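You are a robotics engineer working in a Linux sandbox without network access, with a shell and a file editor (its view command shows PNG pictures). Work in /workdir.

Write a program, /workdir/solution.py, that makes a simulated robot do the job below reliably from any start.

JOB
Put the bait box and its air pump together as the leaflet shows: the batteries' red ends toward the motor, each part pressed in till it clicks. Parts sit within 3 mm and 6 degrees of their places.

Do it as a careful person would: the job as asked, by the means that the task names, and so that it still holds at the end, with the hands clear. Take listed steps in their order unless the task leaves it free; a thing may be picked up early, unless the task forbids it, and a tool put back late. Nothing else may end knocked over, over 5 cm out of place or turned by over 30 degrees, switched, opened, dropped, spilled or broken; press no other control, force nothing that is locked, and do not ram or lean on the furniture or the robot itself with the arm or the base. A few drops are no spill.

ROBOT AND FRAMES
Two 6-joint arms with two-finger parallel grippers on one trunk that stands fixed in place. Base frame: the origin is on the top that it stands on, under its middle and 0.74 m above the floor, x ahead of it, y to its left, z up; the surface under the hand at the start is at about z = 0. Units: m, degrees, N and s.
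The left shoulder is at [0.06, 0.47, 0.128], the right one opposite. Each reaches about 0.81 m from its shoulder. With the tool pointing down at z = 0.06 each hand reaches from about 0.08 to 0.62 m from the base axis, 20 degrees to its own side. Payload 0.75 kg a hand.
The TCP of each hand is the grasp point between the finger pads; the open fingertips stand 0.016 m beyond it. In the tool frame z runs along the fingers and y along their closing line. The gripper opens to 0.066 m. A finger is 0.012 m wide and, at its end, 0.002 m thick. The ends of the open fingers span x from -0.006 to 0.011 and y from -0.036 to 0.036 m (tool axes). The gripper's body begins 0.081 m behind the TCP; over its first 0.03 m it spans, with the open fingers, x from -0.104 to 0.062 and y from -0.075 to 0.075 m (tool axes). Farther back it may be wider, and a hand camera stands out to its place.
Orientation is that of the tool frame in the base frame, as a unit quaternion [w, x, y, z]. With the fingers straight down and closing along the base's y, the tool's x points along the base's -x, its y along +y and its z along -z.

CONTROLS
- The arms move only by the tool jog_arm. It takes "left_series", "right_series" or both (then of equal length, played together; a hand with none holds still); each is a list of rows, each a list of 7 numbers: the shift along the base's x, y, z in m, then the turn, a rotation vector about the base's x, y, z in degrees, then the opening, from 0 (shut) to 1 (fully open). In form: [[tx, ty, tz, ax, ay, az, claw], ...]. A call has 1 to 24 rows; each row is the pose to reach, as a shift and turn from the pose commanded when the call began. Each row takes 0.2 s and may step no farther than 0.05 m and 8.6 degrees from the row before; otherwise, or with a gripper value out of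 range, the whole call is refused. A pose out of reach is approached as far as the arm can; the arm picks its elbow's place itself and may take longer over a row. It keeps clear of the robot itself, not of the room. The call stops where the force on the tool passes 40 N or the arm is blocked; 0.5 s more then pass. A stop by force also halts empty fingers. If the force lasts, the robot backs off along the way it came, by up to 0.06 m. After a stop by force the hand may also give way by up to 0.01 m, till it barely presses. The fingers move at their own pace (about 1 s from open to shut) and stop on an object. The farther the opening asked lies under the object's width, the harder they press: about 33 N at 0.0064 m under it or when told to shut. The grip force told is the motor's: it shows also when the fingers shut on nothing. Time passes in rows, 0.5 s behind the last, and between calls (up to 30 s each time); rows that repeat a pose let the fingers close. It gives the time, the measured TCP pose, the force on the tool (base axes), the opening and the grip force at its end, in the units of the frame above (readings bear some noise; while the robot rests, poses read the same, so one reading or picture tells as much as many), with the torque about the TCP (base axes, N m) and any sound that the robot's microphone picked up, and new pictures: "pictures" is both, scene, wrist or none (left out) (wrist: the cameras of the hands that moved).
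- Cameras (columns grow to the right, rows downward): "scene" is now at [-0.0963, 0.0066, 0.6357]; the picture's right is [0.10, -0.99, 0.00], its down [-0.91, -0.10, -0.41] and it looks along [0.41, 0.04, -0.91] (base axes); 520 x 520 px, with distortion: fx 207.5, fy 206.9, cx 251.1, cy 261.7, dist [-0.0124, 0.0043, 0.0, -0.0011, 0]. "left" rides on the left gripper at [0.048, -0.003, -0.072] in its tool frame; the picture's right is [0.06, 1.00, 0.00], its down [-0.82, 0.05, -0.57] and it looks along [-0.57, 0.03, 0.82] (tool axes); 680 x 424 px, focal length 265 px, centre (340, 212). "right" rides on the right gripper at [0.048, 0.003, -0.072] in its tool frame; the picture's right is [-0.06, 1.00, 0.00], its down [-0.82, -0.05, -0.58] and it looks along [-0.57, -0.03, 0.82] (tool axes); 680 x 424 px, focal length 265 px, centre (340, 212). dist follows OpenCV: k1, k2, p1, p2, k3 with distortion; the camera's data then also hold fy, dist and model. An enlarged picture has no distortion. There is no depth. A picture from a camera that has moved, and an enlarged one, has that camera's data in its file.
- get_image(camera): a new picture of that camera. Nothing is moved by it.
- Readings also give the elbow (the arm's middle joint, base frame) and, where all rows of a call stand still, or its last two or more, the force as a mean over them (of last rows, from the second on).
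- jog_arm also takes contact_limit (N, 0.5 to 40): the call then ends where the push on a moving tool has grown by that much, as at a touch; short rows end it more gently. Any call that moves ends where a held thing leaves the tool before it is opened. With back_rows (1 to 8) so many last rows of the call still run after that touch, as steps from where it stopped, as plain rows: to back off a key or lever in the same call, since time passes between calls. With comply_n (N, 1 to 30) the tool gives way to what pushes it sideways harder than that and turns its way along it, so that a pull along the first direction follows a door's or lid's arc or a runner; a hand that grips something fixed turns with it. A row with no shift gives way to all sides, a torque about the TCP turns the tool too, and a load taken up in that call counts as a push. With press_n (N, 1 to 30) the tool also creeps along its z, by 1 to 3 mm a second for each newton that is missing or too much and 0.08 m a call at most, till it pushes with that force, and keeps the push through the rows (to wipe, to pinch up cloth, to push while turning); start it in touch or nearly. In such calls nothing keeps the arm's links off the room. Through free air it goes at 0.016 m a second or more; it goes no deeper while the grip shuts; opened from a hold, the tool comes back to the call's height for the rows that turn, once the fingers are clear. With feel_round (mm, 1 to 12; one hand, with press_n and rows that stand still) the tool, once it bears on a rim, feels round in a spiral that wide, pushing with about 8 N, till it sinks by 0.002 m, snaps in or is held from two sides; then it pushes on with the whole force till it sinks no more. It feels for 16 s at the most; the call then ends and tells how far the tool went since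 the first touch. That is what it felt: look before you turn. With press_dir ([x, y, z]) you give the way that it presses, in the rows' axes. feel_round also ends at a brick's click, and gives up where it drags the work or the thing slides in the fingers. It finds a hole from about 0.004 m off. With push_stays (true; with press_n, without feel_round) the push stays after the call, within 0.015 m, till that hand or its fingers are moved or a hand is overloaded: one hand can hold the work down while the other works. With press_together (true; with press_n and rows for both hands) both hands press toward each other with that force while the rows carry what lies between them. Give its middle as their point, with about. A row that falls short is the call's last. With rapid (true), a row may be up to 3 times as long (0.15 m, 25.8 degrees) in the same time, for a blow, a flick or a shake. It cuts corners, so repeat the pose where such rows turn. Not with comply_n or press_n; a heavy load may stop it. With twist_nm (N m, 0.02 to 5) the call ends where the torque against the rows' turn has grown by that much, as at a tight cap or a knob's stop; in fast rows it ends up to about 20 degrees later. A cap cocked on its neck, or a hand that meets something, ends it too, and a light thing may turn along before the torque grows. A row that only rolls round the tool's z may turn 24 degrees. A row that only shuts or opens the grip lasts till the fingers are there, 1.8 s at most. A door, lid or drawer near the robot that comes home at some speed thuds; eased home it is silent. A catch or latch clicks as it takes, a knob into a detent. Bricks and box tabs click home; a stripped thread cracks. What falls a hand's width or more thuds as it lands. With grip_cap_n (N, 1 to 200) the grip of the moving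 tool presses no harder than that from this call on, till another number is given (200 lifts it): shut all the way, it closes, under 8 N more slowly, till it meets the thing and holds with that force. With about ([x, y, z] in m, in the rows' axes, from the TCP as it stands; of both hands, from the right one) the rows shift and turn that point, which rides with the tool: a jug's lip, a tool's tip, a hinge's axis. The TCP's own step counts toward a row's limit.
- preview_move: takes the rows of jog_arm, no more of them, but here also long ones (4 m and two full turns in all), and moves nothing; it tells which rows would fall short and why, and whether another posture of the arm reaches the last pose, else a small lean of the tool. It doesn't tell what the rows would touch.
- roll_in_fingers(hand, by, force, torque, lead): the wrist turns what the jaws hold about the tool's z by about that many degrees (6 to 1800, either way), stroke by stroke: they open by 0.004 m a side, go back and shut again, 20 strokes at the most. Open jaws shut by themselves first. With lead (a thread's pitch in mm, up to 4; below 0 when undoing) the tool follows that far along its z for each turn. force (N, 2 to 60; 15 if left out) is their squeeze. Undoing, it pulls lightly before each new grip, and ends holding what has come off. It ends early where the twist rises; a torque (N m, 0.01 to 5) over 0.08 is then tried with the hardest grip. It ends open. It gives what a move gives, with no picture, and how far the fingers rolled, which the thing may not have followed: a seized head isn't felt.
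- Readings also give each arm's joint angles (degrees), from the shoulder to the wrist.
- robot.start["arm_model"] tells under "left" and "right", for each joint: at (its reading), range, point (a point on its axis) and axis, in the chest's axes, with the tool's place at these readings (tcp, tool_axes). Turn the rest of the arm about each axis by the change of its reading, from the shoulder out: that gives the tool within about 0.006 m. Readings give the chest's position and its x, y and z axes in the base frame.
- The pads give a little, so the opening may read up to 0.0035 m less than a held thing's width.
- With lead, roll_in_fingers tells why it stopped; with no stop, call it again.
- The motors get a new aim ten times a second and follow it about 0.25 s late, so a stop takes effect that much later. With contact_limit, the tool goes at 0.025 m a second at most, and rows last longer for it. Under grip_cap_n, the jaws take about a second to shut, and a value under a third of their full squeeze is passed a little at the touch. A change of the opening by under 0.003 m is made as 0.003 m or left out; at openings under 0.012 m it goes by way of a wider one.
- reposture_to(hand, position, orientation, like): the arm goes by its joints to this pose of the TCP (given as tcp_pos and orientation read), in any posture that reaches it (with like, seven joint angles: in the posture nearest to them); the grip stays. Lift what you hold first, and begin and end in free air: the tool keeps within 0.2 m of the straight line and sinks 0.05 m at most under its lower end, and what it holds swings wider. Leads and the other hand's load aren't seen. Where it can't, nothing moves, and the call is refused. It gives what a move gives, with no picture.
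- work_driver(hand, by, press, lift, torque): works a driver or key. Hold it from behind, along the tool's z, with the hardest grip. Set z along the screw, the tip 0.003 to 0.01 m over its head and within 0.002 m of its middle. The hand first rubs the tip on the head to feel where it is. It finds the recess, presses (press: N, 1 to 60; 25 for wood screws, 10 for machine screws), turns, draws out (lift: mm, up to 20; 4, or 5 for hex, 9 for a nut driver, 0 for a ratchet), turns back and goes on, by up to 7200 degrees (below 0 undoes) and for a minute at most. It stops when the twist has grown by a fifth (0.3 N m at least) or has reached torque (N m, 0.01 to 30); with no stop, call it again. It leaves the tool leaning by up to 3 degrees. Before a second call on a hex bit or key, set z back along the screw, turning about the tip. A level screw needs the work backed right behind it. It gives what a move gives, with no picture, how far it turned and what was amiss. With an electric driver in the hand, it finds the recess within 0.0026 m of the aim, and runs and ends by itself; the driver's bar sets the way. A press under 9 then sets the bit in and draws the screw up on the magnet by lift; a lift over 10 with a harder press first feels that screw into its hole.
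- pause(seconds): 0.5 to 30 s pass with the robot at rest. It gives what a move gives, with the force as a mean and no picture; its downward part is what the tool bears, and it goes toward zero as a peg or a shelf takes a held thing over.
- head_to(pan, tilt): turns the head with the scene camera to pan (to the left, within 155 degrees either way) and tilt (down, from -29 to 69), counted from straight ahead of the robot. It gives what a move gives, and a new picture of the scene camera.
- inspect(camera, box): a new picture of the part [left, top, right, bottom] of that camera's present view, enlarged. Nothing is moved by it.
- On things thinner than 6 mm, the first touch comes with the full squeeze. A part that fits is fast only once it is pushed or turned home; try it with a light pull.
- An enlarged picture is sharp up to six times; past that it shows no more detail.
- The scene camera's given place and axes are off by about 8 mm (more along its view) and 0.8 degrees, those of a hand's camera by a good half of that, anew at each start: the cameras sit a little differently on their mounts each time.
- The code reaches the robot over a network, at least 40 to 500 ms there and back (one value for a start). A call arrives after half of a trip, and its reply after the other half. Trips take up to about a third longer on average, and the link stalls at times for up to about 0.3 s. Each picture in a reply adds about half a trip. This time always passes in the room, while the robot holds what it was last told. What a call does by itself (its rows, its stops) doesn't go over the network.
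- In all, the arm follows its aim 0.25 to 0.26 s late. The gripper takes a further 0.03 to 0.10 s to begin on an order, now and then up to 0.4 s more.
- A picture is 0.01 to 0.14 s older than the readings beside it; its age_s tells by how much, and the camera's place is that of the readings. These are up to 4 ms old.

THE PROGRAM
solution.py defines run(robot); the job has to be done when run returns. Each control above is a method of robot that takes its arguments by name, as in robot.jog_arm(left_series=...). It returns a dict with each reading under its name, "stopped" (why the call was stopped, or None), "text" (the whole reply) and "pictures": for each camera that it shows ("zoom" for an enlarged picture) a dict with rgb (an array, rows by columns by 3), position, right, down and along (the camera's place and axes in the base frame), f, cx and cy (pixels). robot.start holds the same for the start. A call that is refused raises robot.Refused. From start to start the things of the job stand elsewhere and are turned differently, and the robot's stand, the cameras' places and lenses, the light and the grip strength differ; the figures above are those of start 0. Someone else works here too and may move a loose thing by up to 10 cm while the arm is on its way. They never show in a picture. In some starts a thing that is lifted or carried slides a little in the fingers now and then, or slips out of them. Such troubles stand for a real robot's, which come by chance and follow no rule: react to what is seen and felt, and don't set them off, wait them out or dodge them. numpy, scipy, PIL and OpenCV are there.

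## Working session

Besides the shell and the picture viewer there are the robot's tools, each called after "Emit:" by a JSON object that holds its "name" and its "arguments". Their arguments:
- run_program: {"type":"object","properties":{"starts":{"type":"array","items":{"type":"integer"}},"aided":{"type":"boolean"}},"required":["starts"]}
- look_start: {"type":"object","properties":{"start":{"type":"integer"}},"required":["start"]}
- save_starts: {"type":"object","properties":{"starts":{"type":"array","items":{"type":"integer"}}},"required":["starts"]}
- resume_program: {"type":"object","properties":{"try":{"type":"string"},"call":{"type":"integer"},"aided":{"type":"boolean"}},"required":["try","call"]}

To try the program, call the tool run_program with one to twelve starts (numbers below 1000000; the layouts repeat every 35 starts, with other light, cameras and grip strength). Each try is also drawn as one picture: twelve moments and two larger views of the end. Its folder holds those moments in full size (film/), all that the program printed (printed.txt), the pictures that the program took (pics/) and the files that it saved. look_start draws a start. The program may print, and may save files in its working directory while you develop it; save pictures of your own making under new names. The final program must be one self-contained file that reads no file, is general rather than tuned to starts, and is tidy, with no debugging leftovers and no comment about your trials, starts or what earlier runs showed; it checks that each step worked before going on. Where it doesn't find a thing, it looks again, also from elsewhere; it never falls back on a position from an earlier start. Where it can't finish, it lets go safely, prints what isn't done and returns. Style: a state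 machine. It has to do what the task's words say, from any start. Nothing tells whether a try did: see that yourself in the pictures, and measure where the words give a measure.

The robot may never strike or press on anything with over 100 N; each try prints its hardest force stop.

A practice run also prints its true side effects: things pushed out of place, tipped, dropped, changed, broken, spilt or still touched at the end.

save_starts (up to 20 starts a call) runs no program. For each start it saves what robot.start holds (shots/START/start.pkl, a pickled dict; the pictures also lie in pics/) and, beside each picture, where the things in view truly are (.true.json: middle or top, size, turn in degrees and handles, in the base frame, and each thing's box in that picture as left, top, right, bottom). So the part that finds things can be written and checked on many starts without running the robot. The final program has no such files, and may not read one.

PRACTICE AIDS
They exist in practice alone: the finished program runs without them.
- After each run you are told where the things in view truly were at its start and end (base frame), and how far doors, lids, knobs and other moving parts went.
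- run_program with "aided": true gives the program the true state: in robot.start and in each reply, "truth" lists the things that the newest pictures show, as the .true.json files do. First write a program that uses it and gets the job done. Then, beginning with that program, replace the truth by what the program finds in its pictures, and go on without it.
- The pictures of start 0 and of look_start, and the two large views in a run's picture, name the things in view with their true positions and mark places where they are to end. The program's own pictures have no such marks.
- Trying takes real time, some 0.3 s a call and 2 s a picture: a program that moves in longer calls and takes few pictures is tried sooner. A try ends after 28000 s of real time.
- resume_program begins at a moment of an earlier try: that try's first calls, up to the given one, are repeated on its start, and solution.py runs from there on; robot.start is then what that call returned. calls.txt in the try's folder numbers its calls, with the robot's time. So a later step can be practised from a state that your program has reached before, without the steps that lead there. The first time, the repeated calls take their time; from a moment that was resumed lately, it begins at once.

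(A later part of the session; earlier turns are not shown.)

View /workdir/v/a.png

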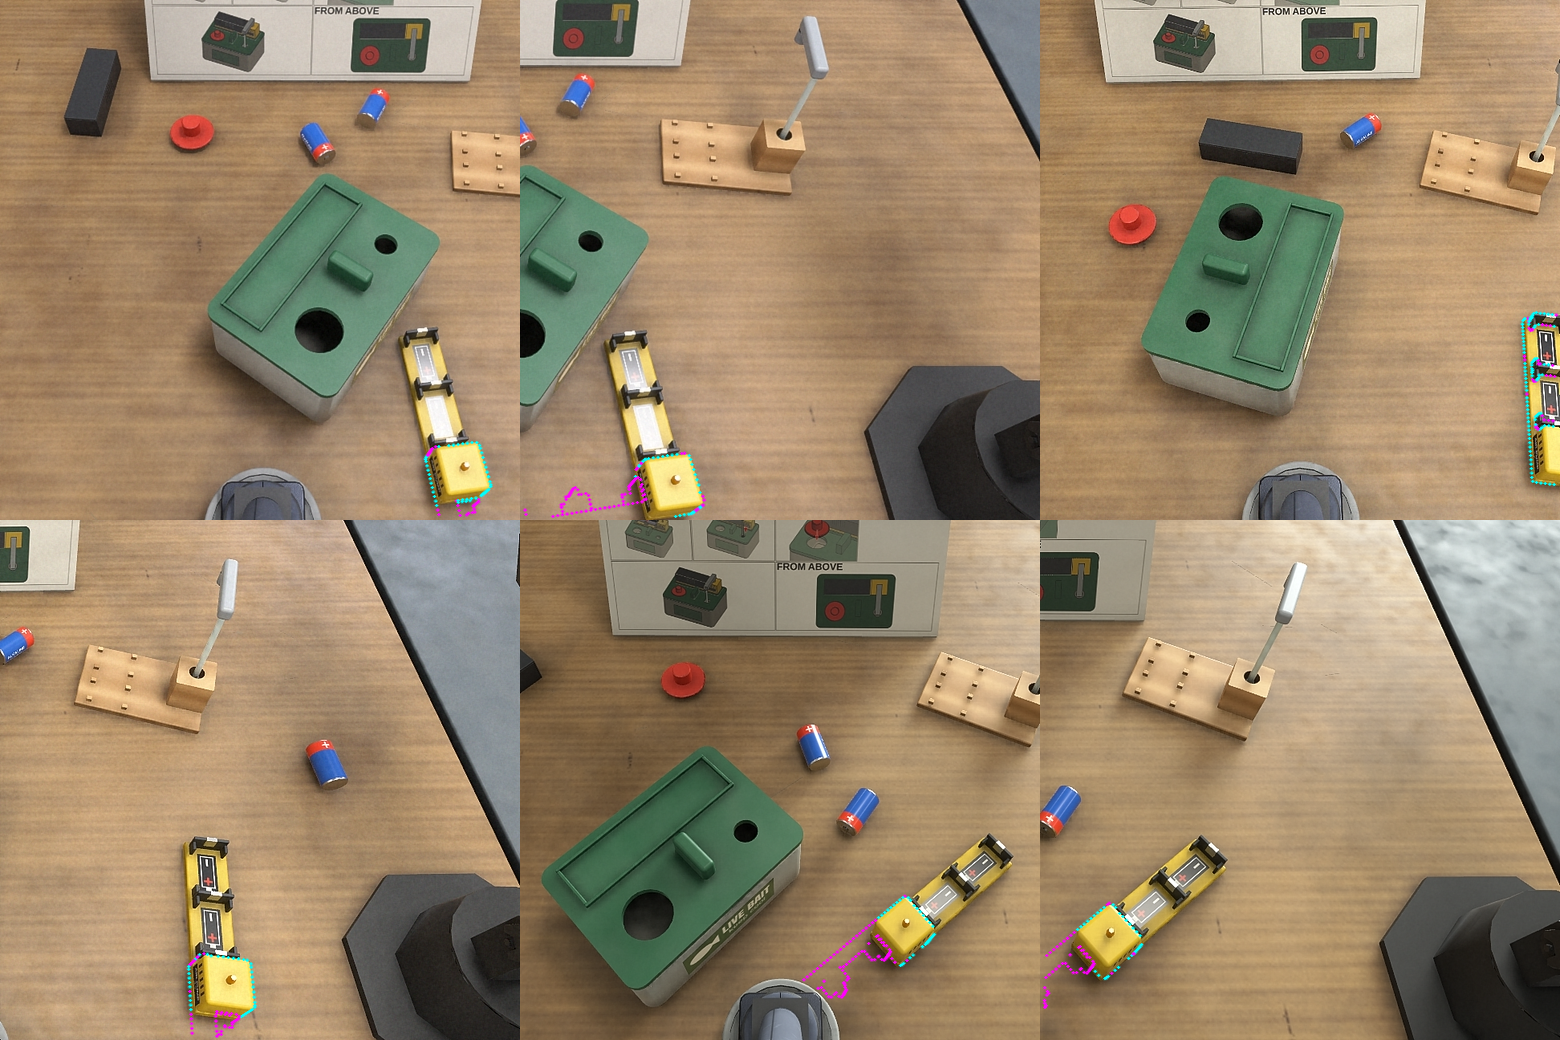

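```bash
cd /workdir && ls && wc -l src/*.py && diff -r src src_bak_032; cat mk.sh
```

```text
ex
lay.py
mk.sh
mont.py
pics
runs
shots
sol_032_clean.py
solution.py
src
src_bak_018
src_bak_019
src_bak_020
src_bak_021
src_bak_023
src_bak_025
src_bak_026
src_bak_029
src_bak_032
start0
v
    88 src/a_geom.py
   165 src/b_shape.py
    71 src/c_parts.py
   252 src/d_vision.py
   155 src/e_kin.py
   240 src/f_arm.py
   293 src/g_plan.py
   179 src/h_find.py
   243 src/i_cell.py
   448 src/j_job.py
  2134 total
diff -r src/c_parts.py src_bak_032/c_parts.py
21d20
<              *(block(OTHER, (x - 22, x + 22), (-9.5, 9.5), (10, 10.2), traced=False) for x in (5.5, -49.5)),
#!/bin/bash
# usage: mk.sh [extra files]  -> solution.py from src plus extras
cat src/*.py "$@" > solution.py && python3 -c "import ast;ast.parse(open('solution.py').read())" && wc -l solution.py
```

```bash
cd /workdir && cat src/h_find.py && cat ex/up.py
```

```text
# ---------------------------------------------------------------- finding things by colour and shape

# The room is full of pale and dark patches, so things of these colours have to show more clearly than vivid ones.
LEVELS, LEAST_OUTLINE = {PALE: (0.6, 1.2, 1.8), DARK: (1.2,)}, {PALE: 0.23, DARK: 0.18}
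ROUGHLY = spread((6 * MM, 6 * MM, 8 * MM), (1 * DEG, 1 * DEG, 8 * DEG))


def bulk(body):
    return max(body.solids, key=lambda solid: solid.half.prod())


class Search:
    """Looks for a group of bodies in a view by sliding drawings of it over the patches of its main colour.

    The bodies are given in the frame of the first; the rests are the poses it may have, but for its place on the table.
    """

    def __init__(self, view, bodies, rests, others):
        self.view, self.bodies, self.rests, self.others = view, bodies, rests, others
        self.main = bulk(bodies[0])
        self.height = carry(rests[0], self.main.frame[:3, 3])[2]
        self.stride = int(np.clip(np.median(self.main.half) * view.focal / max(view.eye[2], 0.15) / 14, 2, 6))
        self.pixels = view.grid(self.stride)
        self.logs = view.logs[self.pixels[..., 1], self.pixels[..., 0]]
        self.free = self.unexplained()

    def unexplained(self):
        """Where in the picture no known thing could hide the bodies or be taken for them."""
        view, key = self.view, self.main.colour
        rays = view.rays(self.pixels)
        depth, colour = cast([*self.others, *view.robot], view.eye, rays)
        above = view.eye[2] + np.minimum(depth, 9) * rays[..., 2] > self.height + self.main.half.min()
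        taken = np.isin(colour, [key, ROBOT] if key in VIVID else [PALE, DARK, ROBOT]) | (above & (colour != NOTHING))
        taken = cv2.dilate(np.uint8(taken), None, iterations=1 if key in VIVID else 12 // self.stride)
        return view.over_table(self.pixels, self.height * (key in VIVID)) & (taken == 0)

    def maps(self, level):
        """For each telling colour of the bodies: 1 where it shows, -1 where it doesn't, 0 where that is unknown."""
        levels = {solid.colour: 0 for body in self.bodies for solid in body.solids if solid.colour in VIVID}
        levels[self.main.colour] = level
        return {colour: np.float32(np.sign(tint(self.logs, colour) - least) * self.free)
                for colour, least in levels.items()}

    def patches(self, shown):
        """The middles and the bounds of the largest patches."""
        closed = cv2.morphologyEx(np.uint8(shown > 0), cv2.MORPH_CLOSE, None)
        stats, middles = (table[1:] for table in cv2.connectedComponentsWithStats(closed)[2:])
        depths = self.view.project(self.view.at_height(middles * self.stride, self.height))[1]
        areas = stats[:, 4] * (self.stride * depths / self.view.focal) ** 2
        return [(middles[k] * self.stride, (stats[k, :2], stats[k, :2] + stats[k, 2:4])) for k in np.argsort(-areas)[:4]
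                if areas[k] > 0.8 * np.sort(self.main.half)[1:].prod() and stats[k, 4] > 20]

    def slide(self, frame, pixel, maps, bounds):
        """Draw the bodies at a pixel and slide the drawing over a patch; gives the best score and its pixel."""
        bodies = [body.at(self.placed(frame, pixel) @ body.frame) for body in self.bodies]
        outline = self.view.project(np.vstack([body.corners() for body in bodies]))[0] / self.stride
        first, last = np.floor(outline.min(0)).astype(int) - 4, np.ceil(outline.max(0)).astype(int) + 5
        if (last - first).max() > 250:
            return -1, pixel
        drawn = cast(bodies, self.view.eye, self.view.rays(self.view.grid(self.stride, first, last)))[1]
        ring = cv2.dilate(np.uint8(drawn == self.main.colour), None, iterations=3) & (drawn == NOTHING)
        corner, end = bounds[0] - (last - first), bounds[1] + (last - first)

        def overlap(image, drawing):
            part = cv2.warpAffine(np.float32(image), np.c_[np.eye(2), -corner], tuple(map(int, end - corner)))
            return cv2.matchTemplate(part, np.float32(drawing), cv2.TM_CCORR)

        def mean(total, drawing):
            return total / np.maximum(overlap(self.free, drawing), drawing.sum() / 2 + 1)

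        within = sum(overlap(shown, drawn == colour) for colour, shown in maps.items())
        scores = (mean(within, np.isin(drawn, list(maps))) - mean(overlap(maps[self.main.colour], ring), ring)) / 2
        _, score, _, place = cv2.minMaxLoc(scores)
        return score, pixel + (corner + place - first) * self.stride

    def placed(self, frame, pixel):
        centre = carry(frame, self.main.frame[:3, 3])
        return shifted(frame, self.view.at_height(pixel, centre[2]) - centre)

    def sightings(self):
        """The likeliest poses with their scores, best first."""
        result = []
        for maps in map(self.maps, LEVELS.get(self.main.colour, (0,))):
            for middle, bounds in self.patches(maps[self.main.colour]):
                trials = [(0, middle, rest) for rest in self.rests]
                for count in (12, 6, 4):
                    trials = [(*self.slide(rest, pixel, maps, bounds), rest) for _, pixel, rest in trials]
                    trials = sorted(trials, key=lambda trial: -trial[0])[:count]
                result += [(score, self.placed(rest, pixel)) for score, pixel, rest in trials]
        return sorted(result, key=lambda sighting: -sighting[0])[:16]

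    def best(self, share=0.7):
        """The resting pose whose outline fits best, or None if too small a share of it fits."""
        best, merit, ranked = None, 0, self.sightings()
        least = LEAST_OUTLINE.get(self.main.colour, 0.08)
        for score, frame in ranked:
            if score > max(0.65 * share, ranked[0][0] - 0.15):
                first, *riders = [body.at(frame @ body.frame) for body in self.bodies]
                result = fit([first], frame, np.linalg.inv(ROUGHLY), [self.view], self.others + riders)
                if result.share > share and result.length > least and result.share + score > merit:
                    pixel = self.view.project(carry(result.frame, self.main.frame[:3, 3]))[0]
                    best = self.placed(pose(axes=turn(difference(result.frame, frame)[5] * Z)) @ frame, pixel)
                    merit = result.share + score
        return best


def likeliest(score, frames, shift, rotation):
    """The frame that scores best, found by scattering ever finer trials round the best ones so far."""
    random = np.random.default_rng(0)
    for width in (1, 0.7, 0.5, 0.35, 0.25, 0.1):
        frames = np.repeat(frames[np.argsort(-score(frames))[:40]], 50, axis=0)
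        frames[1:, :3, 3] += width * shift * random.normal(size=(1999, 3))
        turns = Rotation.from_rotvec(width * rotation * random.normal(size=(1999, 3)))
        frames[1:, :3, :3] = turns.as_matrix() @ frames[1:, :3, :3]
    return frames[score(frames).argmax()]


def probe(view, image, points, beyond=0.0):
    """The values of an image of the view's size where these points lie."""
    pixels = view.project(points)[0]
    columns, rows = np.moveaxis(np.clip(np.rint(pixels), 0, view.size - 1).astype(int), -1, 0)
    return np.where(view.shows(pixels), image[rows, columns], beyond)


def find_leaflet(view):
    """The leaflet is where a line along its lower rim is pale, and a line just outside it is wood."""
    board = SHAPES['leaflet'][0]
    rim = [(x, -1) for x in np.linspace(-1, 1, 21)] + [(x, z) for x in (-1, 1) for z in np.linspace(-0.9, -0.4, 6)]
    inner, outer = (carry(board.frame, [(x, -1, z) for x, z in rim] * (board.half + margin * (1 - Y)))
                    for margin in (-5 * MM, 7 * MM))
    pale, wood = (cv2.GaussianBlur(soft(2 * tint(view.logs, colour)), (0, 0), 1) for colour in (PALE, WOOD))

    def score(frames):
        return (probe(view, pale - wood, carry(frames, inner)) + probe(view, wood, carry(frames, outer))).mean(-1)

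    grid = itertools.product(np.arange(0.35, 0.7, 0.008), np.arange(-0.2, 0.2, 0.015), range(-114, -65, 3))
    frames = np.array([pose((x, y, 0), turn(yaw * DEG * Z)) for x, y, yaw in grid])
    return likeliest(score, frames, 8 * MM * (1 - Z), 2 * DEG * Z)


def blue_rays(view):
    """For each of the largest blue patches: the points along its ray where the pipe's stone might be."""
    blue = (tint(view.logs, BLUE) > 0) & view.over_table(view.grid(1))
    stats, middles = (table[1:] for table in cv2.connectedComponentsWithStats(np.uint8(blue))[2:])
    heights = np.arange(0.005, 0.17, 0.002)[:, None]
    return [view.at_height(middles[k], heights) for k in np.argsort(-stats[:, 4])[:3] if stats[k, 4] > 60]


def near_pale(view, depth, others):
    """An image that is one on pale pixels and fades beside them; one half where other things could be the cause."""
    colours = cast([*others, *view.robot], view.eye, view.rays(view.grid(4)))[1]
    unknown = cv2.dilate(np.uint8(np.isin(colours, [PALE, DARK, WOOD, ROBOT])), None, iterations=2)
    unknown = (cv2.resize(unknown, view.rgb.shape[1::-1]) > 0) | ~view.over_table(view.grid(1))
    gaps = cv2.distanceTransform(np.uint8((tint(view.logs, PALE) < 0.3) | unknown), cv2.DIST_L2, 3)
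    return np.where(unknown, 0.5, np.exp(-gaps * depth / view.focal / 0.012))


def find_fallen_pipe(views, ray, others):
    """The pipe in any attitude: its stone is where the ray looks blue in the second view, the rest on pale pixels."""
    blue = probe(views[1], cv2.GaussianBlur(soft(2 * tint(views[1].logs, BLUE)), (0, 0), 4), ray)
    if blue.max() < 0.3:
        return None
    stone = ray[blue.argmax()]
    images = [near_pale(view, view.project(stone)[1], others) for view in views]
    spine = np.array([*((0, 0, z) for z in range(25, 120, 15)), *((0, y, 121) for y in range(0, 70, 8)), (0, 66, 105)])

    def score(frames):
        points = carry(frames, spine * MM)
        seen = sum(probe(view, image, points, 0.5) for view, image in zip(views, images))
        return (seen + 100 * np.minimum(points[..., 2], 0)).mean(-1) - (norm(frames[:, :3, 3] - stone) / 0.03) ** 2

    frames = np.array([pose(stone, axes) for axes in Rotation.random(20000, 0).as_matrix()])
    middle = likeliest(score, frames, 3 * MM, 6 * DEG) @ pose((0, 0.02, 0.088))
    mount = pose((0, -0.02, -0.1))
    prior = np.linalg.inv(spread(4 * MM, 5 * DEG))
    result = fit([Body('pipe', SHAPES['pipe'], middle @ mount)], middle, prior, views, others)
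    return result.frame @ mount if result.share > 0.72 and result.length > 0.3 else None
import sys; exec(open('/workdir/ex/dev.py').read())
h=open('ex/hook.py').read(); exec(h[h.index('def overlay'):h.index('_fit = fit')])
class Cam:
    def __init__(s,f): s.frame=f; s.colour_cast=0
def load(path):
    d=pickle.load(open(path,'rb')); rgb=cv2.imdecode(d['rgb'],1); cam=Cam(d['frame'])
    v=View(dict(rgb=rgb,f=d['focal'],cx=d['centre'][0]+.5,cy=d['centre'][1]+.5),cam); v.balance(); v.masked=cv2.imdecode(d['masked'],0)
    B=[Body(n,SHAPES[n],f) for n,f in d['things'] if n!='pump']+FIXTURES
    return v,B,d
def fmt(f): return '%s/%s' % (np.round(f[:3, 3] / MM).astype(int), np.round(turn_vector(f[:3, :3]) / DEG).astype(int))
CASES=[('030_start148',54),('030_start148',56),('031_start149',53),('031_start149',55),('031_start162',74),('031_start162',76)]
if __name__=='__main__':
  ims=[]
  for r,n in CASES:
    v,B,d=load('runs/%s/o%03d.pkl'%(r,n)); body=Body('pump',SHAPES['pump'])
    S=Search(v,[body],POSES['pump'],B); R=S.sightings(); print(r,n,'stride',S.stride,'height',S.height,[(t['centre'],t['yaw']) for t in d['truth'] if t['name']=='air pump'])
    for sc,f in R[:5]:
        res=fit([body.at(f)],f,np.linalg.inv(ROUGHLY),[v],B); print('   %.2f'%sc,fmt(f),'share %.2f len %.2f'%(res.share,res.length),fmt(res.frame))
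    if R:
        f=fit([body.at(R[0][1])],R[0][1],np.linalg.inv(ROUGHLY),[v],B).frame; ims.append(overlay(v,[body.at(f)],B))
    else: ims.append(v.rgb)
  cv2.imwrite('v/a.png',np.vstack([np.hstack(ims[k:k+3]) for k in (0,3)])[...,::-1])
```

```bash
cd /workdir && cat src/i_cell.py src/c_parts.py
```

```text
# ---------------------------------------------------------------- the table as the robot knows it

POSES = {
    'box': turned([pose()], range(0, 180, 15)),
    'lid': turned([pose()]),
    'pump': turned([*RESTS['pump'], pose(0.02 * Z, turn(-90 * DEG * X))]),
    'cover': turned([pose()], range(0, 180, 15)),
    'plug': [pose()],
    'battery': turned(RESTS['battery']),
    'pipe': turned([IN_STAND]),
}
ANYWHERE = spread((20 * MM, 20 * MM, 0.2 * MM), (0.15 * DEG, 0.15 * DEG, 5 * DEG))
LET_GO = spread((2 * MM, 2 * MM, 1.5 * MM), 2 * DEG)
LAID_DOWN = spread((2 * MM, 2 * MM, 0.4 * MM), (0.3 * DEG, 0.3 * DEG, 2 * DEG))
CLICKED = spread(0.8 * MM, (0.8 * DEG, 0.8 * DEG, 1.5 * DEG))
JOSTLED = spread((1.5 * MM, 1.5 * MM, 0), (0, 0, 1 * DEG))
GRIPPED = spread(2 * MM, 2.5 * DEG)
SLIDING = spread((1.5 * MM, 0.3 * MM, 1.5 * MM), (0.7 * DEG, 4 * DEG, 0.7 * DEG))
ASTRAY = spread(5 * MM, 6 * DEG)
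LID_TOP = 92 * MM
TILES = (((0.04, 0.64), (-0.24, 0.24)), ((0.04, 0.64), (0.12, 0.56)), ((0.04, 0.64), (-0.50, -0.08)))
# Places for the left hand to look from or to wait at: x, y, z and the way it faces.
STATIONS = ((0.26, 0.30, 0.27, -50), (0.28, 0.17, 0.25, -100), (0.36, 0.25, 0.26, -10))
LOOKOUTS = (*STATIONS, (0.45, 0.30, 0.22, -90), (0.50, 0.28, 0.24, -115), (0.16, 0.16, 0.25, -90),
            (0.26, 0.10, 0.23, -50), (0.45, 0.40, 0.22, -30))
PARKED = (0.30, 0.47, 0.28, 0)


class Cell:
    """The things on the table, the ways to see them, and the arms' ways between them."""

    def __init__(self, robot):
        self.rig = Rig(robot)
        names = 'box lid pump cover plug battery battery pipe stand leaflet'.split()
        self.things = [Thing(self.rig.belief, name) for name in names]
        self.box, self.lid, *_, self.pipe, self.stand, self.leaflet = self.things
        self.parts = self.things[:-2]
        for part in self.parts:
            part.pivot = HOLDS[part.name][0].frame[:3, 3] * (part is not self.box)
        self.stand.hang(self.pipe, inverse(IN_STAND), EXACT)
        self.abroad, self.random = list(self.rig.arms), np.random.default_rng(0)

    def named(self, name):
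        return [thing for thing in self.things if thing.name == name]

    def bodies(self, *left_out):
        return [thing.body for thing in self.things if thing.root.found and thing not in left_out] + FIXTURES

    def marker(self, thing):
        """The part by which a thing is best known: a closed box shows mostly its lid."""
        return self.lid if thing is self.box and self.lid.seated else thing

    def seat_of(self, part):
        """The part that has the seat for this one."""
        return self.named(SEATS[part.name][0])[0]

    def lose(self, part):
        part.put(None, part.frame, ANYWHERE)
        part.found, part.seated = False, False

    def missing(self):
        return [part for part in self.parts if part.root is part and not part.found]

    def study(self, view):
        """Fit the known parts to a view; tells for each if it is there, or None if the view can't tell."""
        verdicts = dict.fromkeys(self.parts)
        for part in self.parts * 2:
            if part.root.found and verdicts[part] is None:
                # Under the lid the box shows little more than its foot, which may fade into the table's shade.
                share = 0.45 if part is self.box and self.lid.parent and not self.lid.seated else 0.6
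                verdicts[part] = self.rig.measure(part, part.body, view, self.bodies(part), share)
                part.doubted = part.doubted if verdicts[part] is None else not verdicts[part]
        return verdicts

    def refit(self, part, view, witness=None):
        """Try to find a part that has slid or tilted from where it was believed to be; None if the view can't tell.

        A witness is another view that shows the part; it has to agree.
        """
        view.frame, pivot, others = view.camera.frame, carry(part.frame, part.pivot), self.bodies(part)
        axis = next((arm.tool for arm in self.rig.arms if arm.load is part), part).frame[:3, 1]
        mount = pose(-pivot) @ part.frame

        def fitted(start, doubt, picture):
            return fit([part.body.at(start @ mount)], start, np.linalg.inv(doubt), [picture], others)

        fits = [fitted(pose(pivot, turn(angle * DEG * axis)), ASTRAY, view) for angle in (0, 15, -15, 30, -30)]
        best = max(fits, key=lambda result: result.share * result.length)
        if best.share < (0.7 if part.parent else 0.85) or best.length < max(0.06, 1.2 * bulk(part.body).radius):
            return False
        if axis @ np.linalg.inv(best.evidence + np.linalg.inv(ASTRAY))[3:, 3:] @ axis > (2.5 * DEG) ** 2:
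            return None
        if witness and fitted(best.frame, GRIPPED, witness).share < 0.65:
            return False
        part.put(part.parent, best.frame @ mount, ASTRAY)
        part.doubted = not self.rig.measure(part, part.body, view, others, search=False)
        return not part.doubted

    def locate(self, thing, view, level=0.0, closer=True):
        """Look for a thing that rests at a level anywhere in a view, and more closely if the view cuts it off."""
        marker = self.marker(thing)
        riders = [other for other in self.things if other.root is thing and other is not marker]
        group = [other.body.at(inverse(marker.frame) @ other.frame) for other in (marker, *riders)]
        view.frame = view.camera.frame
        rests = [shifted(rest, level * Z) for rest in (POSES[thing.name] if marker is thing else turned([marker.seat]))]
        frame = Search(view, group, rests, self.bodies()).best()
        if frame is None or (level and self.lid.body.distance(frame[:3, 3]) > 0.025):
            return
        shell = marker.body.at(frame).shell()
        if view.shows(view.project(shell)[0]).mean() < 0.9:
            if closer and view.camera is self.rig.scene:
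                self.locate(thing, self.rig.scene_view(shell, margin=20), level, closer=False)
            return
        if marker is self.box and frame[:3, 0] @ thing.frame[:3, 0] < 0:
            frame = frame @ pose(axes=turn(np.pi * Z))
        thing.hang(None, frame @ inverse(marker.frame) @ thing.frame, ANYWHERE + (thing is self.pipe) * LET_GO)
        thing.found, marker.doubted = True, False
        share = 0.8 if thing is self.pipe else 0.6
        thing.found = bool(self.rig.measure(marker, marker.body, view, self.bodies(marker), share, search=False))

    def locate_leaflet(self):
        self.rig.overview.frame = self.rig.scene.frame
        self.leaflet.put(None, find_leaflet(self.rig.overview), EXACT)
        self.leaflet.found = True

    def locate_fallen_pipe(self, view):
        """Look for the pipe in any attitude, in a hand's view and from above at once."""
        pipe = self.pipe
        for ray in blue_rays(view):
            views = [view, self.rig.scene_view(ray, margin=45)]
            if (frame := find_fallen_pipe(views, ray, self.bodies())) is not None:
                pipe.hang(None, frame, ASTRAY)
                verdicts = [self.rig.measure(pipe, pipe.body, view, self.bodies(), search=False) for view in views]
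                pipe.found, pipe.doubted = any(verdicts), False
                return

    def locate_on_box(self, part, view):
        """Look for a part that has fallen into its seat, onto it or onto the lid."""
        for rise in (0.002, 0.012):
            part.hang(self.seat_of(part), shifted(part.seat, rise * Z), ASTRAY)
            if self.refit(part, view):
                part.found = True
                return
        self.lose(part)
        if self.lid.seated:
            self.locate(part, view, LID_TOP)

    def discover(self, view):
        for part in self.missing():
            self.locate(part, view)
            if not part.found and part.seat is not None and self.box.found:
                self.locate_on_box(part, view)
        if not self.pipe.root.found and self.stand.parent is None and view.camera is not self.rig.scene:
            self.locate_fallen_pipe(view)

    def scan(self):
        """Go over the whole table with the scene camera, for parts that have gone and for missing ones."""
        views = [self.rig.scene_view(np.array([(x, y, 0) for x in xs for y in ys]), margin=0) for xs, ys in TILES]
        for view in views:
            self.study(view)
        for part in self.parts:
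            part.found &= part.parent is not None or not self.marker(part).doubted
        for view in views:
            self.discover(view)

    def overhead(self, *things):
        return self.rig.scene_view(np.vstack([thing.body.shell() for thing in things]))

    def look(self, arm, part, *others):
        """Study a part by a hand's camera and, together with other things, from above; look harder if it isn't there.

        The view that shows more of the part comes first, for the other one is more easily misread.
        """
        views = sorted((self.rig.hand_view(arm), self.overhead(part, *others)),
                       key=lambda view: -visible_edges(view, [part.body], self.bodies(part)).extent)
        studies = [self.study(view) for view in views]
        amiss = arm.load is part and not any(study[part] for study in studies)
        for view, study, other, other_study in zip(views, studies, views[::-1], studies[::-1]):
            if study[part] is False or amiss:
                found = self.refit(part, view, other if other_study[part] else None)
                if found is not False:
                    study[part] = found
                if found:
                    self.rig.measure(part, part.body, other, self.bodies(part))
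                    break
        weight = (None, False, True).index
        verdicts = {thing: max((study[thing] for study in studies), key=weight) for thing in self.parts}
        for thing, verdict in verdicts.items():
            thing.doubted &= not verdict
        return verdicts

    def travel(self, arm, goal, then=None):
        """Bring a hand to the goal, if the robot allows that and the pose that is to follow."""
        postures = route(arm, goal, self.bodies(arm.load))
        if then is not None and not arm.reaches([*postures, arm.posture_for(then)]):
            arm.shunned.append((then, np.inf))
            raise OutOfReach(f'the {arm.side} arm would fall short')
        if arm not in self.abroad:
            self.abroad.append(arm)
        arm.drive(postures)
        if arm.load:
            arm.load.loosen(SLIDING)

    def station(self, arm, x, y, z, yaw):
        """A pose given for the left arm, or its mirror image for the right one."""
        side = np.sign(arm.kinematics.shoulder[1])
        return pose((x, side * y, z), pointing(side * yaw * DEG))

    def make_way(self, working=None):
        """Park the arms that are not at work."""
        for arm in [arm for arm in self.abroad if arm is not working]:
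            self.travel(arm, self.station(arm, *PARKED))
            self.abroad.remove(arm)

    def tour(self, arm, stations):
        """Views of the table from those stations that the hand can safely take."""
        self.make_way(arm)
        for goal in (self.station(arm, *station) for station in stations):
            if np.isfinite(strain(arm, goal)) and arm_clearance(arm, goal, hand_balls(OPEN), self.bodies()) > 0.02:
                with suppress(OutOfReach):
                    self.travel(arm, goal, then=goal)
                    yield self.rig.hand_view(arm)

    def comb(self, arm):
        """Look for missing parts with a hand's camera, from places that differ a little each time."""
        for view in self.tour(arm, LOOKOUTS + self.random.uniform(-1, 1, np.shape(LOOKOUTS)) * (0.03, 0.03, 0, 20)):
            self.study(view)
            self.discover(view)
            if not self.missing():
                return

    def calibrate(self, arm):
        """Learn where the hand's camera sits from the fingertips, and the joints' errors from the parts."""
        for view in self.tour(arm, STATIONS):
            if not np.any(arm.camera.colour_cast):
                view.balance()
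            mask, view.masked = view.masked, 0 * view.masked
            self.rig.measure(arm.tool, Body('fingers', arm.fingers(), arm.tool.frame), view, [], share=0.8)
            view.masked = mask
            self.study(view)
            self.discover(view)

# ---------------------------------------------------------------- the parts, in mm

def cradle(x, wings):
    """A black end wall of a battery bay with its low side walls."""
    return [block(DARK, (x - 1.5, x + 1.5), (-16, 16), (10, 30)),
            *(block(DARK, np.add(wings, x), (side * 13.6, side * 16), (10, 24)) for side in (1, -1))]


SHAPES = {
    'box': [block(PALE, (-100, 100), (-70, 70), (0, 84), corner=14, bevel=4),
            *(block(OTHER, (-66, 66), (68 * side, 70.2 * side), (0, 60), traced=False) for side in (1, -1))],
    'lid': [block(GREEN, (-101, 101), (-71, 71), (7, 14), corner=13,
                  holes=(post(GREEN, -52, -26, (6.99, 14.01), 45), post(GREEN, 61, -28, (6.99, 14.01), 23))),
            block(GREEN, (4, 16), (-40, 2), (11, 38), bevel=3),
            block(GREEN, (-85.5, 85.5), (14.5, 61.5), (14, 18.5), traced=False,
                  holes=(block(GREEN, (-83.3, 83.3), (16.7, 59.3), (13.99, 18.51)),))],
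    'pump': [block(YELLOW, (-82, 82), (-20, 20), (0, 10), bevel=2),
             block(YELLOW, (40, 82), (-20, 20), (10, 44), bevel=4),
             post(OTHER, 61, 0, (44, 55), 6, traced=False),
             *(block(OTHER, (x - 22, x + 22), (-9.5, 9.5), (10, 10.2), traced=False) for x in (5.5, -49.5)),
             *cradle(-77, (0, 9.5)), *cradle(-22, (-9.5, 9.5)), *cradle(33, (-9.5, 0))],
    'battery': [roller(OTHER, (-25, -23.4), 25), roller(BLUE, (-23.4, 10.6), 26), roller(RED, (10.6, 21.7), 26),
                roller(OTHER, (21.7, 23), 25), roller(OTHER, (23, 25), 7, traced=False)],
    'cover': [block(DARK, (-60, 60), (-20, 20), (0, 33.5), bevel=0.8)],
    'plug': [post(RED, 0, 0, (0, 8), 42, bevel=0.6), post(RED, 0, 0, (8, 11), 54, bevel=0.6),
             post(RED, 0, 0, (11, 29), 21.5, bevel=0.6)],
    'pipe': [block(PALE, (-7, 7), (-7, 73), (126, 140), bevel=3), post(PALE, 0, 66, (112, 126), 14),
             post(PALE, 0, 0, (29, 126), 6), post(OTHER, 0, 0, (24, 29), 9, traced=False),
             post(BLUE, 0, 0, (0, 24), 16)],
    'stand': [block(WOOD, (-120, 20), (-45, 45), (0, 8)), block(WOOD, (-20, 20), (-20, 20), (0, 50)),
              *(Solid(WOOD, (x, y, 11), (8, 7, 6)) for x in (-105, -65) for y in (-37.5, -10.5, 10.5, 37.5))],
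    'leaflet': [Solid(PALE, (0, 70, 133), (420, 4, 302), axes=turn(-28 * DEG * X))],
}

HAND = [block(ROBOT, (-22, 26), (-75, 75), (-112, -76)), block(ROBOT, (-104, -22), (-22, 22), (-135, -81)),
        block(ROBOT, (26, 62), (-10, 10), (-92, -62)), block(ROBOT, (-32, 32), (-32, 32), (-215, -112))]
POLE = [post(ROBOT, 0, 0, (0, 50), 100), Solid(ROBOT, (-85, 0, 210), (64, 64, 440), axes=turn(-22 * DEG * Y))]
MOUNT = [post(ROBOT, 45, 0, (0, 12), 240), post(ROBOT, 60, 0, (12, 170), 200)]
FIXTURES = [Body('pole', POLE), Body('mount', MOUNT, pose(0.47 * Y)), Body('mount', MOUNT, pose(-0.47 * Y))]


class Finger:
    """The outline that one fingertip shows to its own hand's camera."""
    traced, holes, colour = True, (), DARK
    CORNERS = np.array([[-17.8, 4.5, -30], [-1.4, 0, 16], [8.4, 0, 16], [8.4, 1.9, 16], [14.7, 14.5, -14]]) * MM
    HULLS = (np.array([[-1.4, 0, 16], [8.4, 0, 16], [-1.4, 2, 16], [8.4, 2, 16], [-26, 6, -52], [-26, 26, -52],
                       [21, 5, -40], [21, 25, -40]]) * MM,
             np.array([[x, y, z] for x, z in ((20, -37), (27, -47), (30, -54), (27, -61), (10, -60))
                       for y in (5, 26.5)]) * MM)

    def __init__(self, side, opening):
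        self.corners, *self.hulls = [(points + opening / 2 * Y) * (1, side, 1)
                                     for points in (self.CORNERS, *self.HULLS)]

    def outline(self, eye, step, hollow=False):
        points, normals = [], []
        for first, last in (self.corners[:2], self.corners[1:3], self.corners[3:]):
            share = np.linspace(0.08, 0.92, int(norm(last - first) / step))[:, None]
            points.append(first + share * (last - first))
            normal = unit(np.cross(last - first, points[-1] - eye))
            normals.append(normal * np.sign(normal @ (first - self.corners.mean(0)))[:, None])
        return np.vstack(points), np.vstack(normals)

    def hit(self, eye, rays):
        return np.full(len(rays), np.inf)

    def shell(self):
        tip, root = self.hulls[0][:4], self.hulls[0][[4, 6, 5, 7]]
        return np.vstack([tip + share * (root - tip) for share in np.linspace(0, 1.2, 10)])
```

```bash
cd /workdir && cat src/g_plan.py
```

```text
# ---------------------------------------------------------------- holds and seats, in mm

PAD = np.array([3, 0, 8]) * MM
LEANS = (0, 15, -15, 30, -30, 42, -42)
HAND_POINTS, HAND_CORNERS = Body('hand', HAND).shell(0.02), Body('hand', HAND).corners()


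def hand_balls(*openings):
    """Centres and radii of balls that cover the hand with its fingers at these openings, in the tool's frame."""
    fingers = np.vstack([Finger(side, opening).shell() for side in (1, -1) for opening in openings])
    return np.vstack([np.c_[fingers, np.zeros(len(fingers))], np.c_[HAND_POINTS, np.full(len(HAND_POINTS), 0.006)]])


@dataclass(eq=False)
class Hold:
    """The tool's pose in a part's frame, the width between the fingers, and how far they open to come and go."""
    frame: np.ndarray
    width: float
    opening: float
    lift: float = 0.045
    toll: float = 0.0

    def __post_init__(self):
        self.balls = hand_balls(self.width, self.opening)


def holds(pad, closing, width, leans=LEANS, towards=-Z, spare=20, **rest):
    """Holds with the pads at a point, leaned about the closing line, with the hand either way round."""
    result = []
    for lean, side in itertools.product(leans, (1, -1)):
        fingers = turn(lean * DEG * closing) @ towards
        axes = np.c_[np.cross(side * closing, fingers), side * closing, fingers]
        frame = pose(np.array(pad) * MM - axes @ PAD, axes)
        result.append(Hold(frame, width * MM, min((width + spare) * MM, OPEN), **rest))
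    return result


def presses(x, y, z, yaws=range(0, 180, 30), opening=0):
    """Holds with the fingertips on a spot."""
    return [hold for yaw in yaws for hold in holds((x, y, z + 8), turn(yaw * DEG * Z) @ Y, opening, LEANS[:3], spare=0)]


def seats(x, y, z, yaws=(0,)):
    return np.array([pose(np.array([x, y, z]) * MM, turn(yaw * DEG * Z)) for yaw in yaws])


HOLDS = {
    'box': holds((0, 66, 70), Y, 8) + holds((0, -66, 70), Y, 8),
    'lid': holds((10, -14, 26), X, 12) + holds((10, -19, 29), Y, 42, spare=16, toll=4),
    'pump': holds((54, 0, 28), Y, 40) + holds((61, 11, 41), X, 42, (-33, -39, -45, -51, -57))
            + holds((48, 8, 22), Z, 44, (0, 20, -20), towards=-Y),
    'battery': holds((0, 0, 0), Y, 26) + holds((0, 0, 0), X, 50, toll=0.5),
    'cover': [hold for x in (0, 35, -35) for hold in holds((x, 0, 20), Y, 40, toll=5 * bool(x))],
    'pipe': holds((0, 58, 132), X, 14, lift=0.08)
            + [hold for side in (1, -1) for hold in (
                *holds((3.5 * side, 0, 96), side * Y, 6, (35, 45, 55, 90, 125, 135, 145), lift=0.08, toll=5),
                *holds((3.5 * side, 0, 60), side * Y, 6, (55, 90, 125), toll=5),
                *holds((3 * side, 0, 12), side * Y, 16, (55, 90, 125), toll=5),
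                *holds((3 * side, 15, 133), Z, 14, (0, 20, -20, 45, -45), towards=-side * X, toll=1),
                *holds((3 * side, 64, 126), Z, 28, (0, 30, -30), towards=-side * X, toll=2))],
    'plug': [hold for yaw in range(0, 180, 30) for hold in holds((0, 0, 22), turn(yaw * DEG * Z) @ X, 21.5, LEANS[:5])],
}
PRESSES = {'lid': presses(10, -6, 38), 'pump': presses(3, 0, 10), 'battery': presses(0, 0, 12.4, [0], opening=8),
           'cover': presses(0, 0, 33.5), 'pipe': presses(0, 66, 140), 'plug': presses(0, 0, 29)}
SEATS = {
    'lid': ('box', [seats(0, 0, 78, (0, 180))]),
    'pump': ('lid', [seats(0, 38, 14)]),
    'battery': ('pump', [seats(5.5, 0, 23), seats(-49.5, 0, 23)]),
    'cover': ('pump', [seats(-22, 0, 10, (0, 180))]),
    'pipe': ('pump', [seats(61, -66, -68)]),
    'plug': ('lid', [seats(-52, -26, 6, range(0, 360, 30))]),
}
IN_STAND = pose(0.0088 * Z, turn(-3 * DEG * X))
RESTS = {'pump': [pose(), pose(0.02 * Z, turn(90 * DEG * X))], 'battery': [pose(0.013 * Z)],
         'pipe': [*(pose((-0.08 * side, 0, 0.008), turn(side * 90 * DEG * Y)) for side in (1, -1)),
                  pose(0.14 * Z, turn(np.pi * Y))]}
RELAY, HOPELESS = 2.0, 50.0
GRAZE = 3 * MM  # how much lower than the top of the table a fingertip may be aimed
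SHRUG = np.array([0, -1, 0, 0, 1, 0]) * DEG
LOW_THINGS = Body('low things', [block(OTHER, (-100, 800), (-600, 600), (-40, 40))])
RELAY_GRID = np.arange(0.12, 0.46, 0.05), np.arange(-0.33, 0.34, 0.055), range(0, 360, 30)
SITE_GRID = np.arange(0.15, 0.33, 0.025), np.arange(-0.15, 0.11, 0.025), range(0, 180, 15)


# ---------------------------------------------------------------- planning

def clearance(points, radii, bodies, table=True, ample=0.04):
    """The least gap, up to an ample one, that balls round the points of each row leave to the table and the bodies."""
    flat, reach = points.reshape(-1, 3), ample + np.max(radii)
    x, y, z = flat.T.copy()
    gaps = z + GRAZE if table else np.full(len(flat), reach)
    for body in bodies:
        low, high = body.corners().min(0) - reach, body.corners().max(0) + reach
        near = np.nonzero((x > low[0]) & (x < high[0]) & (y > low[1]) & (y < high[1]) & (z < high[2]))[0]
        if len(near):
            gaps[near] = np.minimum(gaps[near], body.distance(flat[near]))
    return np.minimum((gaps.reshape(points.shape[:-1]) - radii).min(-1), ample)


def arm_clearance(arm, tools, balls, bodies):
    """The gap that the forearm, and balls that ride on the tool, leave at each tool pose."""
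    elbows, wrists = arm.kinematics.forearm(tools)
    forearm = np.stack([elbows + share * (wrists - elbows) for share in np.linspace(0.4, 1, 5)], -2)
    return np.minimum(clearance(carry(tools, balls[..., :3]), balls[..., 3], bodies), clearance(forearm, 0.045, bodies))


def strain(arm, tools):
    """How awkward these tool poses are for an arm; infinite where it can't take them."""
    angles, spare = arm.kinematics.solve(tools)
    low, high = arm.kinematics.limits.T
    room = np.minimum(angles - low, high - angles) / DEG - (5, 5, 0, 14, 9, 14)
    lean = np.arccos(np.clip(-tools[..., 2, 2], -1, 1)) / DEG
    cost = (lean / 35) ** 2 + (np.maximum(0.07 - spare, 0) / 0.035) ** 2 + (angles[..., 3] / (70 * DEG)) ** 2
    cost += (np.maximum(1 - room / 12, 0) ** 2).sum(-1) + (np.maximum(40 - angles[..., 4] / DEG, 0) / 15) ** 2
    for frame, toll in arm.shunned:
        near = norm(tools[..., :3, 3] - frame[:3, 3]) < 0.03
        aligned = (tools[..., :3, :3] * frame[:3, :3]).sum((-1, -2)) > 2.95
        cost += np.where(near & aligned, toll, 0)
    able = (spare > 0.012) & (room > 0).all(-1) & (angles[..., 4] > 15 * DEG) & (np.abs(angles[..., 3]) < 100 * DEG)
    return np.where(able & (lean < 62) & (np.abs(tools[..., 2, 1]) < 0.35), cost, np.inf)


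def effort(arms, choices, frames, bodies=()):
    """The cost of taking or setting down a part, indexed by arm, by the part's pose and by hold.

    It covers the hand in touch, standing off and lifted, and how near it comes to any bodies given.
    """
    tools = np.array(frames)[:, None] @ np.array([hold.frame for hold in choices])
    stations = np.array([tools, tools @ STAND_OFF, np.array([pose(hold.lift * Z) for hold in choices]) @ tools])
    costs = np.array([strain(arm, stations).max(0) for arm in arms]) + [hold.toll for hold in choices]
    costs[:, (tools[..., 2, :3] @ HAND_CORNERS.T).min(-1) + tools[..., 2, 3] < 0.007] = np.inf
    for arm, table in zip(arms, costs) if bodies else ():
        able = np.nonzero(np.isfinite(table))
        if len(able[0]):
            balls = np.array([hold.balls for hold in choices])[able[1]]
            gaps = arm_clearance(arm, stations[:, able[0], able[1]], balls, bodies).min(0)
            table[able] += np.where(gaps > 0.001, (np.maximum(0.012 - gaps, 0) / 0.008) ** 2, np.inf)
    return costs


@dataclass
class Transfer:
    """One arm carries a part to a goal in one hold."""
    cost: float = np.inf
    arm: Arm = None
    hold: Hold = None
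    goal: np.ndarray = None


def cheapest(arms, choices, costs, goals):
    a, g, h = np.unravel_index(costs.argmin(), costs.shape)
    return Transfer(costs[a, g, h], arms[a], choices[h], goals[g]) if np.isfinite(costs.min()) else Transfer()


def free_places(name, bodies, xs, ys, yaws):
    """Resting poses of a part on a grid that leave a gap to all bodies, and a cost for narrow gaps."""
    grid = itertools.product(xs, ys, yaws, RESTS.get(name, [pose()]))
    frames = np.array([pose((x, y, 0), turn(yaw * DEG * Z)) @ rest for x, y, yaw, rest in grid])
    shell = Body(name, SHAPES[name]).shell(0.03)
    gaps = clearance(carry(frames, shell), 0, bodies, table=False, ample=0.06)
    return frames[gaps > 0.015], ((0.06 - gaps[gaps > 0.015]) / 0.025) ** 2


def relay_costs(there, tolls, finish):
    """By arm, place and hold: the cost of setting a part down and going on from there, in up to three more holds."""
    for _ in range(3):
        costs = there + ((there + finish).min((0, 2)) + tolls + RELAY)[:, None]
        finish = np.minimum(finish, costs.min(1, keepdims=True, initial=np.inf) + RELAY)
    return costs


def next_transfer(arms, name, source, goals, bodies):
    """The transfer that brings a part to one of its goals or, if that is easier, to a place on the way."""
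    choices = HOLDS[name]
    take, put = (effort(arms, choices, frames, bodies) for frames in ([source], goals))
    direct = cheapest(arms, choices, take + put, goals)
    if direct.cost < take.min() + put.min() + RELAY + 1 or np.isinf(take.min() + put.min()):
        return direct
    places, tolls = free_places(name, bodies, *RELAY_GRID)
    finish = put.min(1, keepdims=True)
    rough = relay_costs(effort(arms, choices, places), tolls, finish)
    ranks = np.argsort(rough, axis=1)[:, :6]
    likely = np.unique(ranks[np.isfinite(np.take_along_axis(rough, ranks, 1))])
    if not len(likely):
        return direct
    costs = relay_costs(effort(arms, choices, places[likely], bodies), tolls[likely], finish)
    return min(direct, cheapest(arms, choices, take + costs, places[likely]), key=lambda transfer: transfer.cost)


def seats_on(lids, name, slot=0):
    """The poses that a part may end in, for each pose that the lid may end in."""
    if name == 'lid':
        return lids[:, None]
    parent, slots = SEATS[name]
    return seats_on(lids, parent)[:, :1] @ slots[slot]


def outlook(arms, lids, parts):
    """For each pose that the lid might end in, a rough cost of bringing the parts there."""
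    total = np.zeros(len(lids))
    for part in parts:
        choices, goals = HOLDS[part.name], np.swapaxes(seats_on(lids, part.name), 0, 1)[:2]
        take = effort(arms, choices, [part.frame])
        put = np.min([effort(arms, choices, frames) for frames in goals], 0)
        by_relay = np.inf if part.name == 'pipe' else put.min((0, 2)) + RELAY + 2
        total += np.minimum(np.minimum((take + put).min((0, 2)), by_relay), HOPELESS)
        if part.name not in ('lid', 'pipe'):
            grip = carry(part.frame, choices[0].frame[:3, 3])
            local = np.einsum('kji,kj->ki', lids[:, :3, :3], grip - lids[:, :3, 3])
            total += (np.maximum(0.11 - SHAPES['box'][0].distance(local * (1, 1, 0)), 0) / 0.035) ** 2
    return total


def rehearsal(arms, lid, parts, others):
    """The full cost of bringing the parts, in their order, to a lid that ends at this pose."""
    built, total = [Body('box', SHAPES['box'], shifted(lid, -lid[2, 3] * Z))], 0
    for k, part in enumerate(parts):
        goals = seats_on(lid[None], part.name, sum(body.name == part.name for body in built))[0]
        transfer = next_transfer(arms, part.name, part.frame, goals, [*others, *built, *parts[k + 1:]])
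        total += min(transfer.cost, HOPELESS)
        built.append(part.at(goals[0]))
    return total


def best_site(arms, box, parts, others, movable):
    """Where the box should stand for the work: a transfer, which has no arm if it can stay, and the lid's seat."""
    bodies = [*parts, *others]
    places, tolls = free_places('box', bodies, *SITE_GRID)
    places, tolls = np.concatenate([[box], places]), np.r_[0, tolls + 5 + 4 * norm(places[:, :3, 3] - box[:3, 3])]
    lid_seats = SEATS['lid'][1][0]
    costs = np.array([tolls + outlook(arms, places @ seat, parts) for seat in lid_seats])
    take = effort(arms, HOLDS['box'], [box], bodies)
    tried = []
    for side, k in zip(*np.unravel_index(np.argsort(costs, axis=None), costs.shape)):
        lid, transfer = places[k] @ lid_seats[side], Transfer(0, goal=box)
        if len(tried) > 7 or any(cost < costs[side, k] + 12 for cost, *_ in tried):
            break
        if k and (not movable or any(norm(difference(lid, other) * AS_LENGTH) < 0.05 for *_, other in tried)):
            continue
        if k:
            goals = places[k] @ seats(0, 0, 0, (0, 180))
            transfer = cheapest(arms, HOLDS['box'], take + effort(arms, HOLDS['box'], goals, bodies), goals)
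        if transfer.cost < 5:
            tried.append((tolls[k] + rehearsal(arms, lid, parts, others), transfer, lid))
    _, transfer, lid = min(tried, key=lambda trial: trial[0])
    return transfer, inverse(transfer.goal) @ lid


def spaced(arm, corners):
    """Postures along straight lines in joint space, about one row of a jog apart."""
    postures = []
    for first, last in zip(corners, corners[1:]):
        tools = [arm.links_at(first + share * (last - first))[-1] for share in np.linspace(0, 1, 9)]
        steps = np.array([difference(after, before) for before, after in zip(tools, tools[1:])])
        count = int(8 * max(norm(steps[:, :3]).max() / 0.03, norm(steps[:, 3:]).max() / (6.5 * DEG)) + 0.98)
        postures += [first + (last - first) * (k + 1) / count for k in range(count)]
    return postures or [corners[-1]]


def ways_up(arm, angles):
    """Ways that lead up from a posture, straight at first and then from the shoulder, each with its height."""
    low, high = arm.kinematics.limits.T
    low, high = np.minimum(low + 0.1, angles), np.maximum(high - 0.1, angles)
    for rise, shrug in ((0, 0), (0, 8), (0, 18), (0, 32), (0.06, 0), (0.06, 18), (0.12, 0), (0.12, 18)):
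        above, spare = arm.kinematics.solve(shifted(arm.kinematics.tool(angles), rise * Z))
        if spare > 0.03 or not rise:
            yield rise + 0.006 * shrug, [angles, *np.clip([above, above + shrug * SHRUG], low, high)]


def route(arm, goal, bodies):
    """Postures that bring the tool to the goal, going as high as it takes to keep clear."""
    balls = hand_balls(arm.read('grip_width'))
    if arm.load:
        balls = np.vstack([balls, np.pad(arm.load.body.at(arm.load.place).shell(), ((0, 0), (0, 1)))])

    def gaps(tools):
        return np.array([arm_clearance(arm, np.array(tools), balls, group) for group in (bodies, [LOW_THINGS])]).T

    end_gaps, best, best_slack = gaps([arm.tool.frame, goal]), None, -np.inf
    pairs = itertools.product(ways_up(arm, arm.angles), ways_up(arm, arm.posture_for(goal)))
    for (_, out), (_, back) in sorted(pairs, key=lambda pair: pair[0][0] + pair[1][0]):
        postures = spaced(arm, out + back[::-1])
        ramp = 0.004 * np.arange(len(postures))[:, None]
        need = np.minimum(0.03, np.minimum(end_gaps[0] + ramp, end_gaps[1] + ramp[::-1]))
        found = gaps([arm.links_at(angles)[-1] for angles in postures])
        slack = ((found - need) / (np.maximum(need, 0) + 0.01)).min()
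        if slack > best_slack:
            best, best_slack = postures, slack
        if slack > -0.12:
            break
    return best
```

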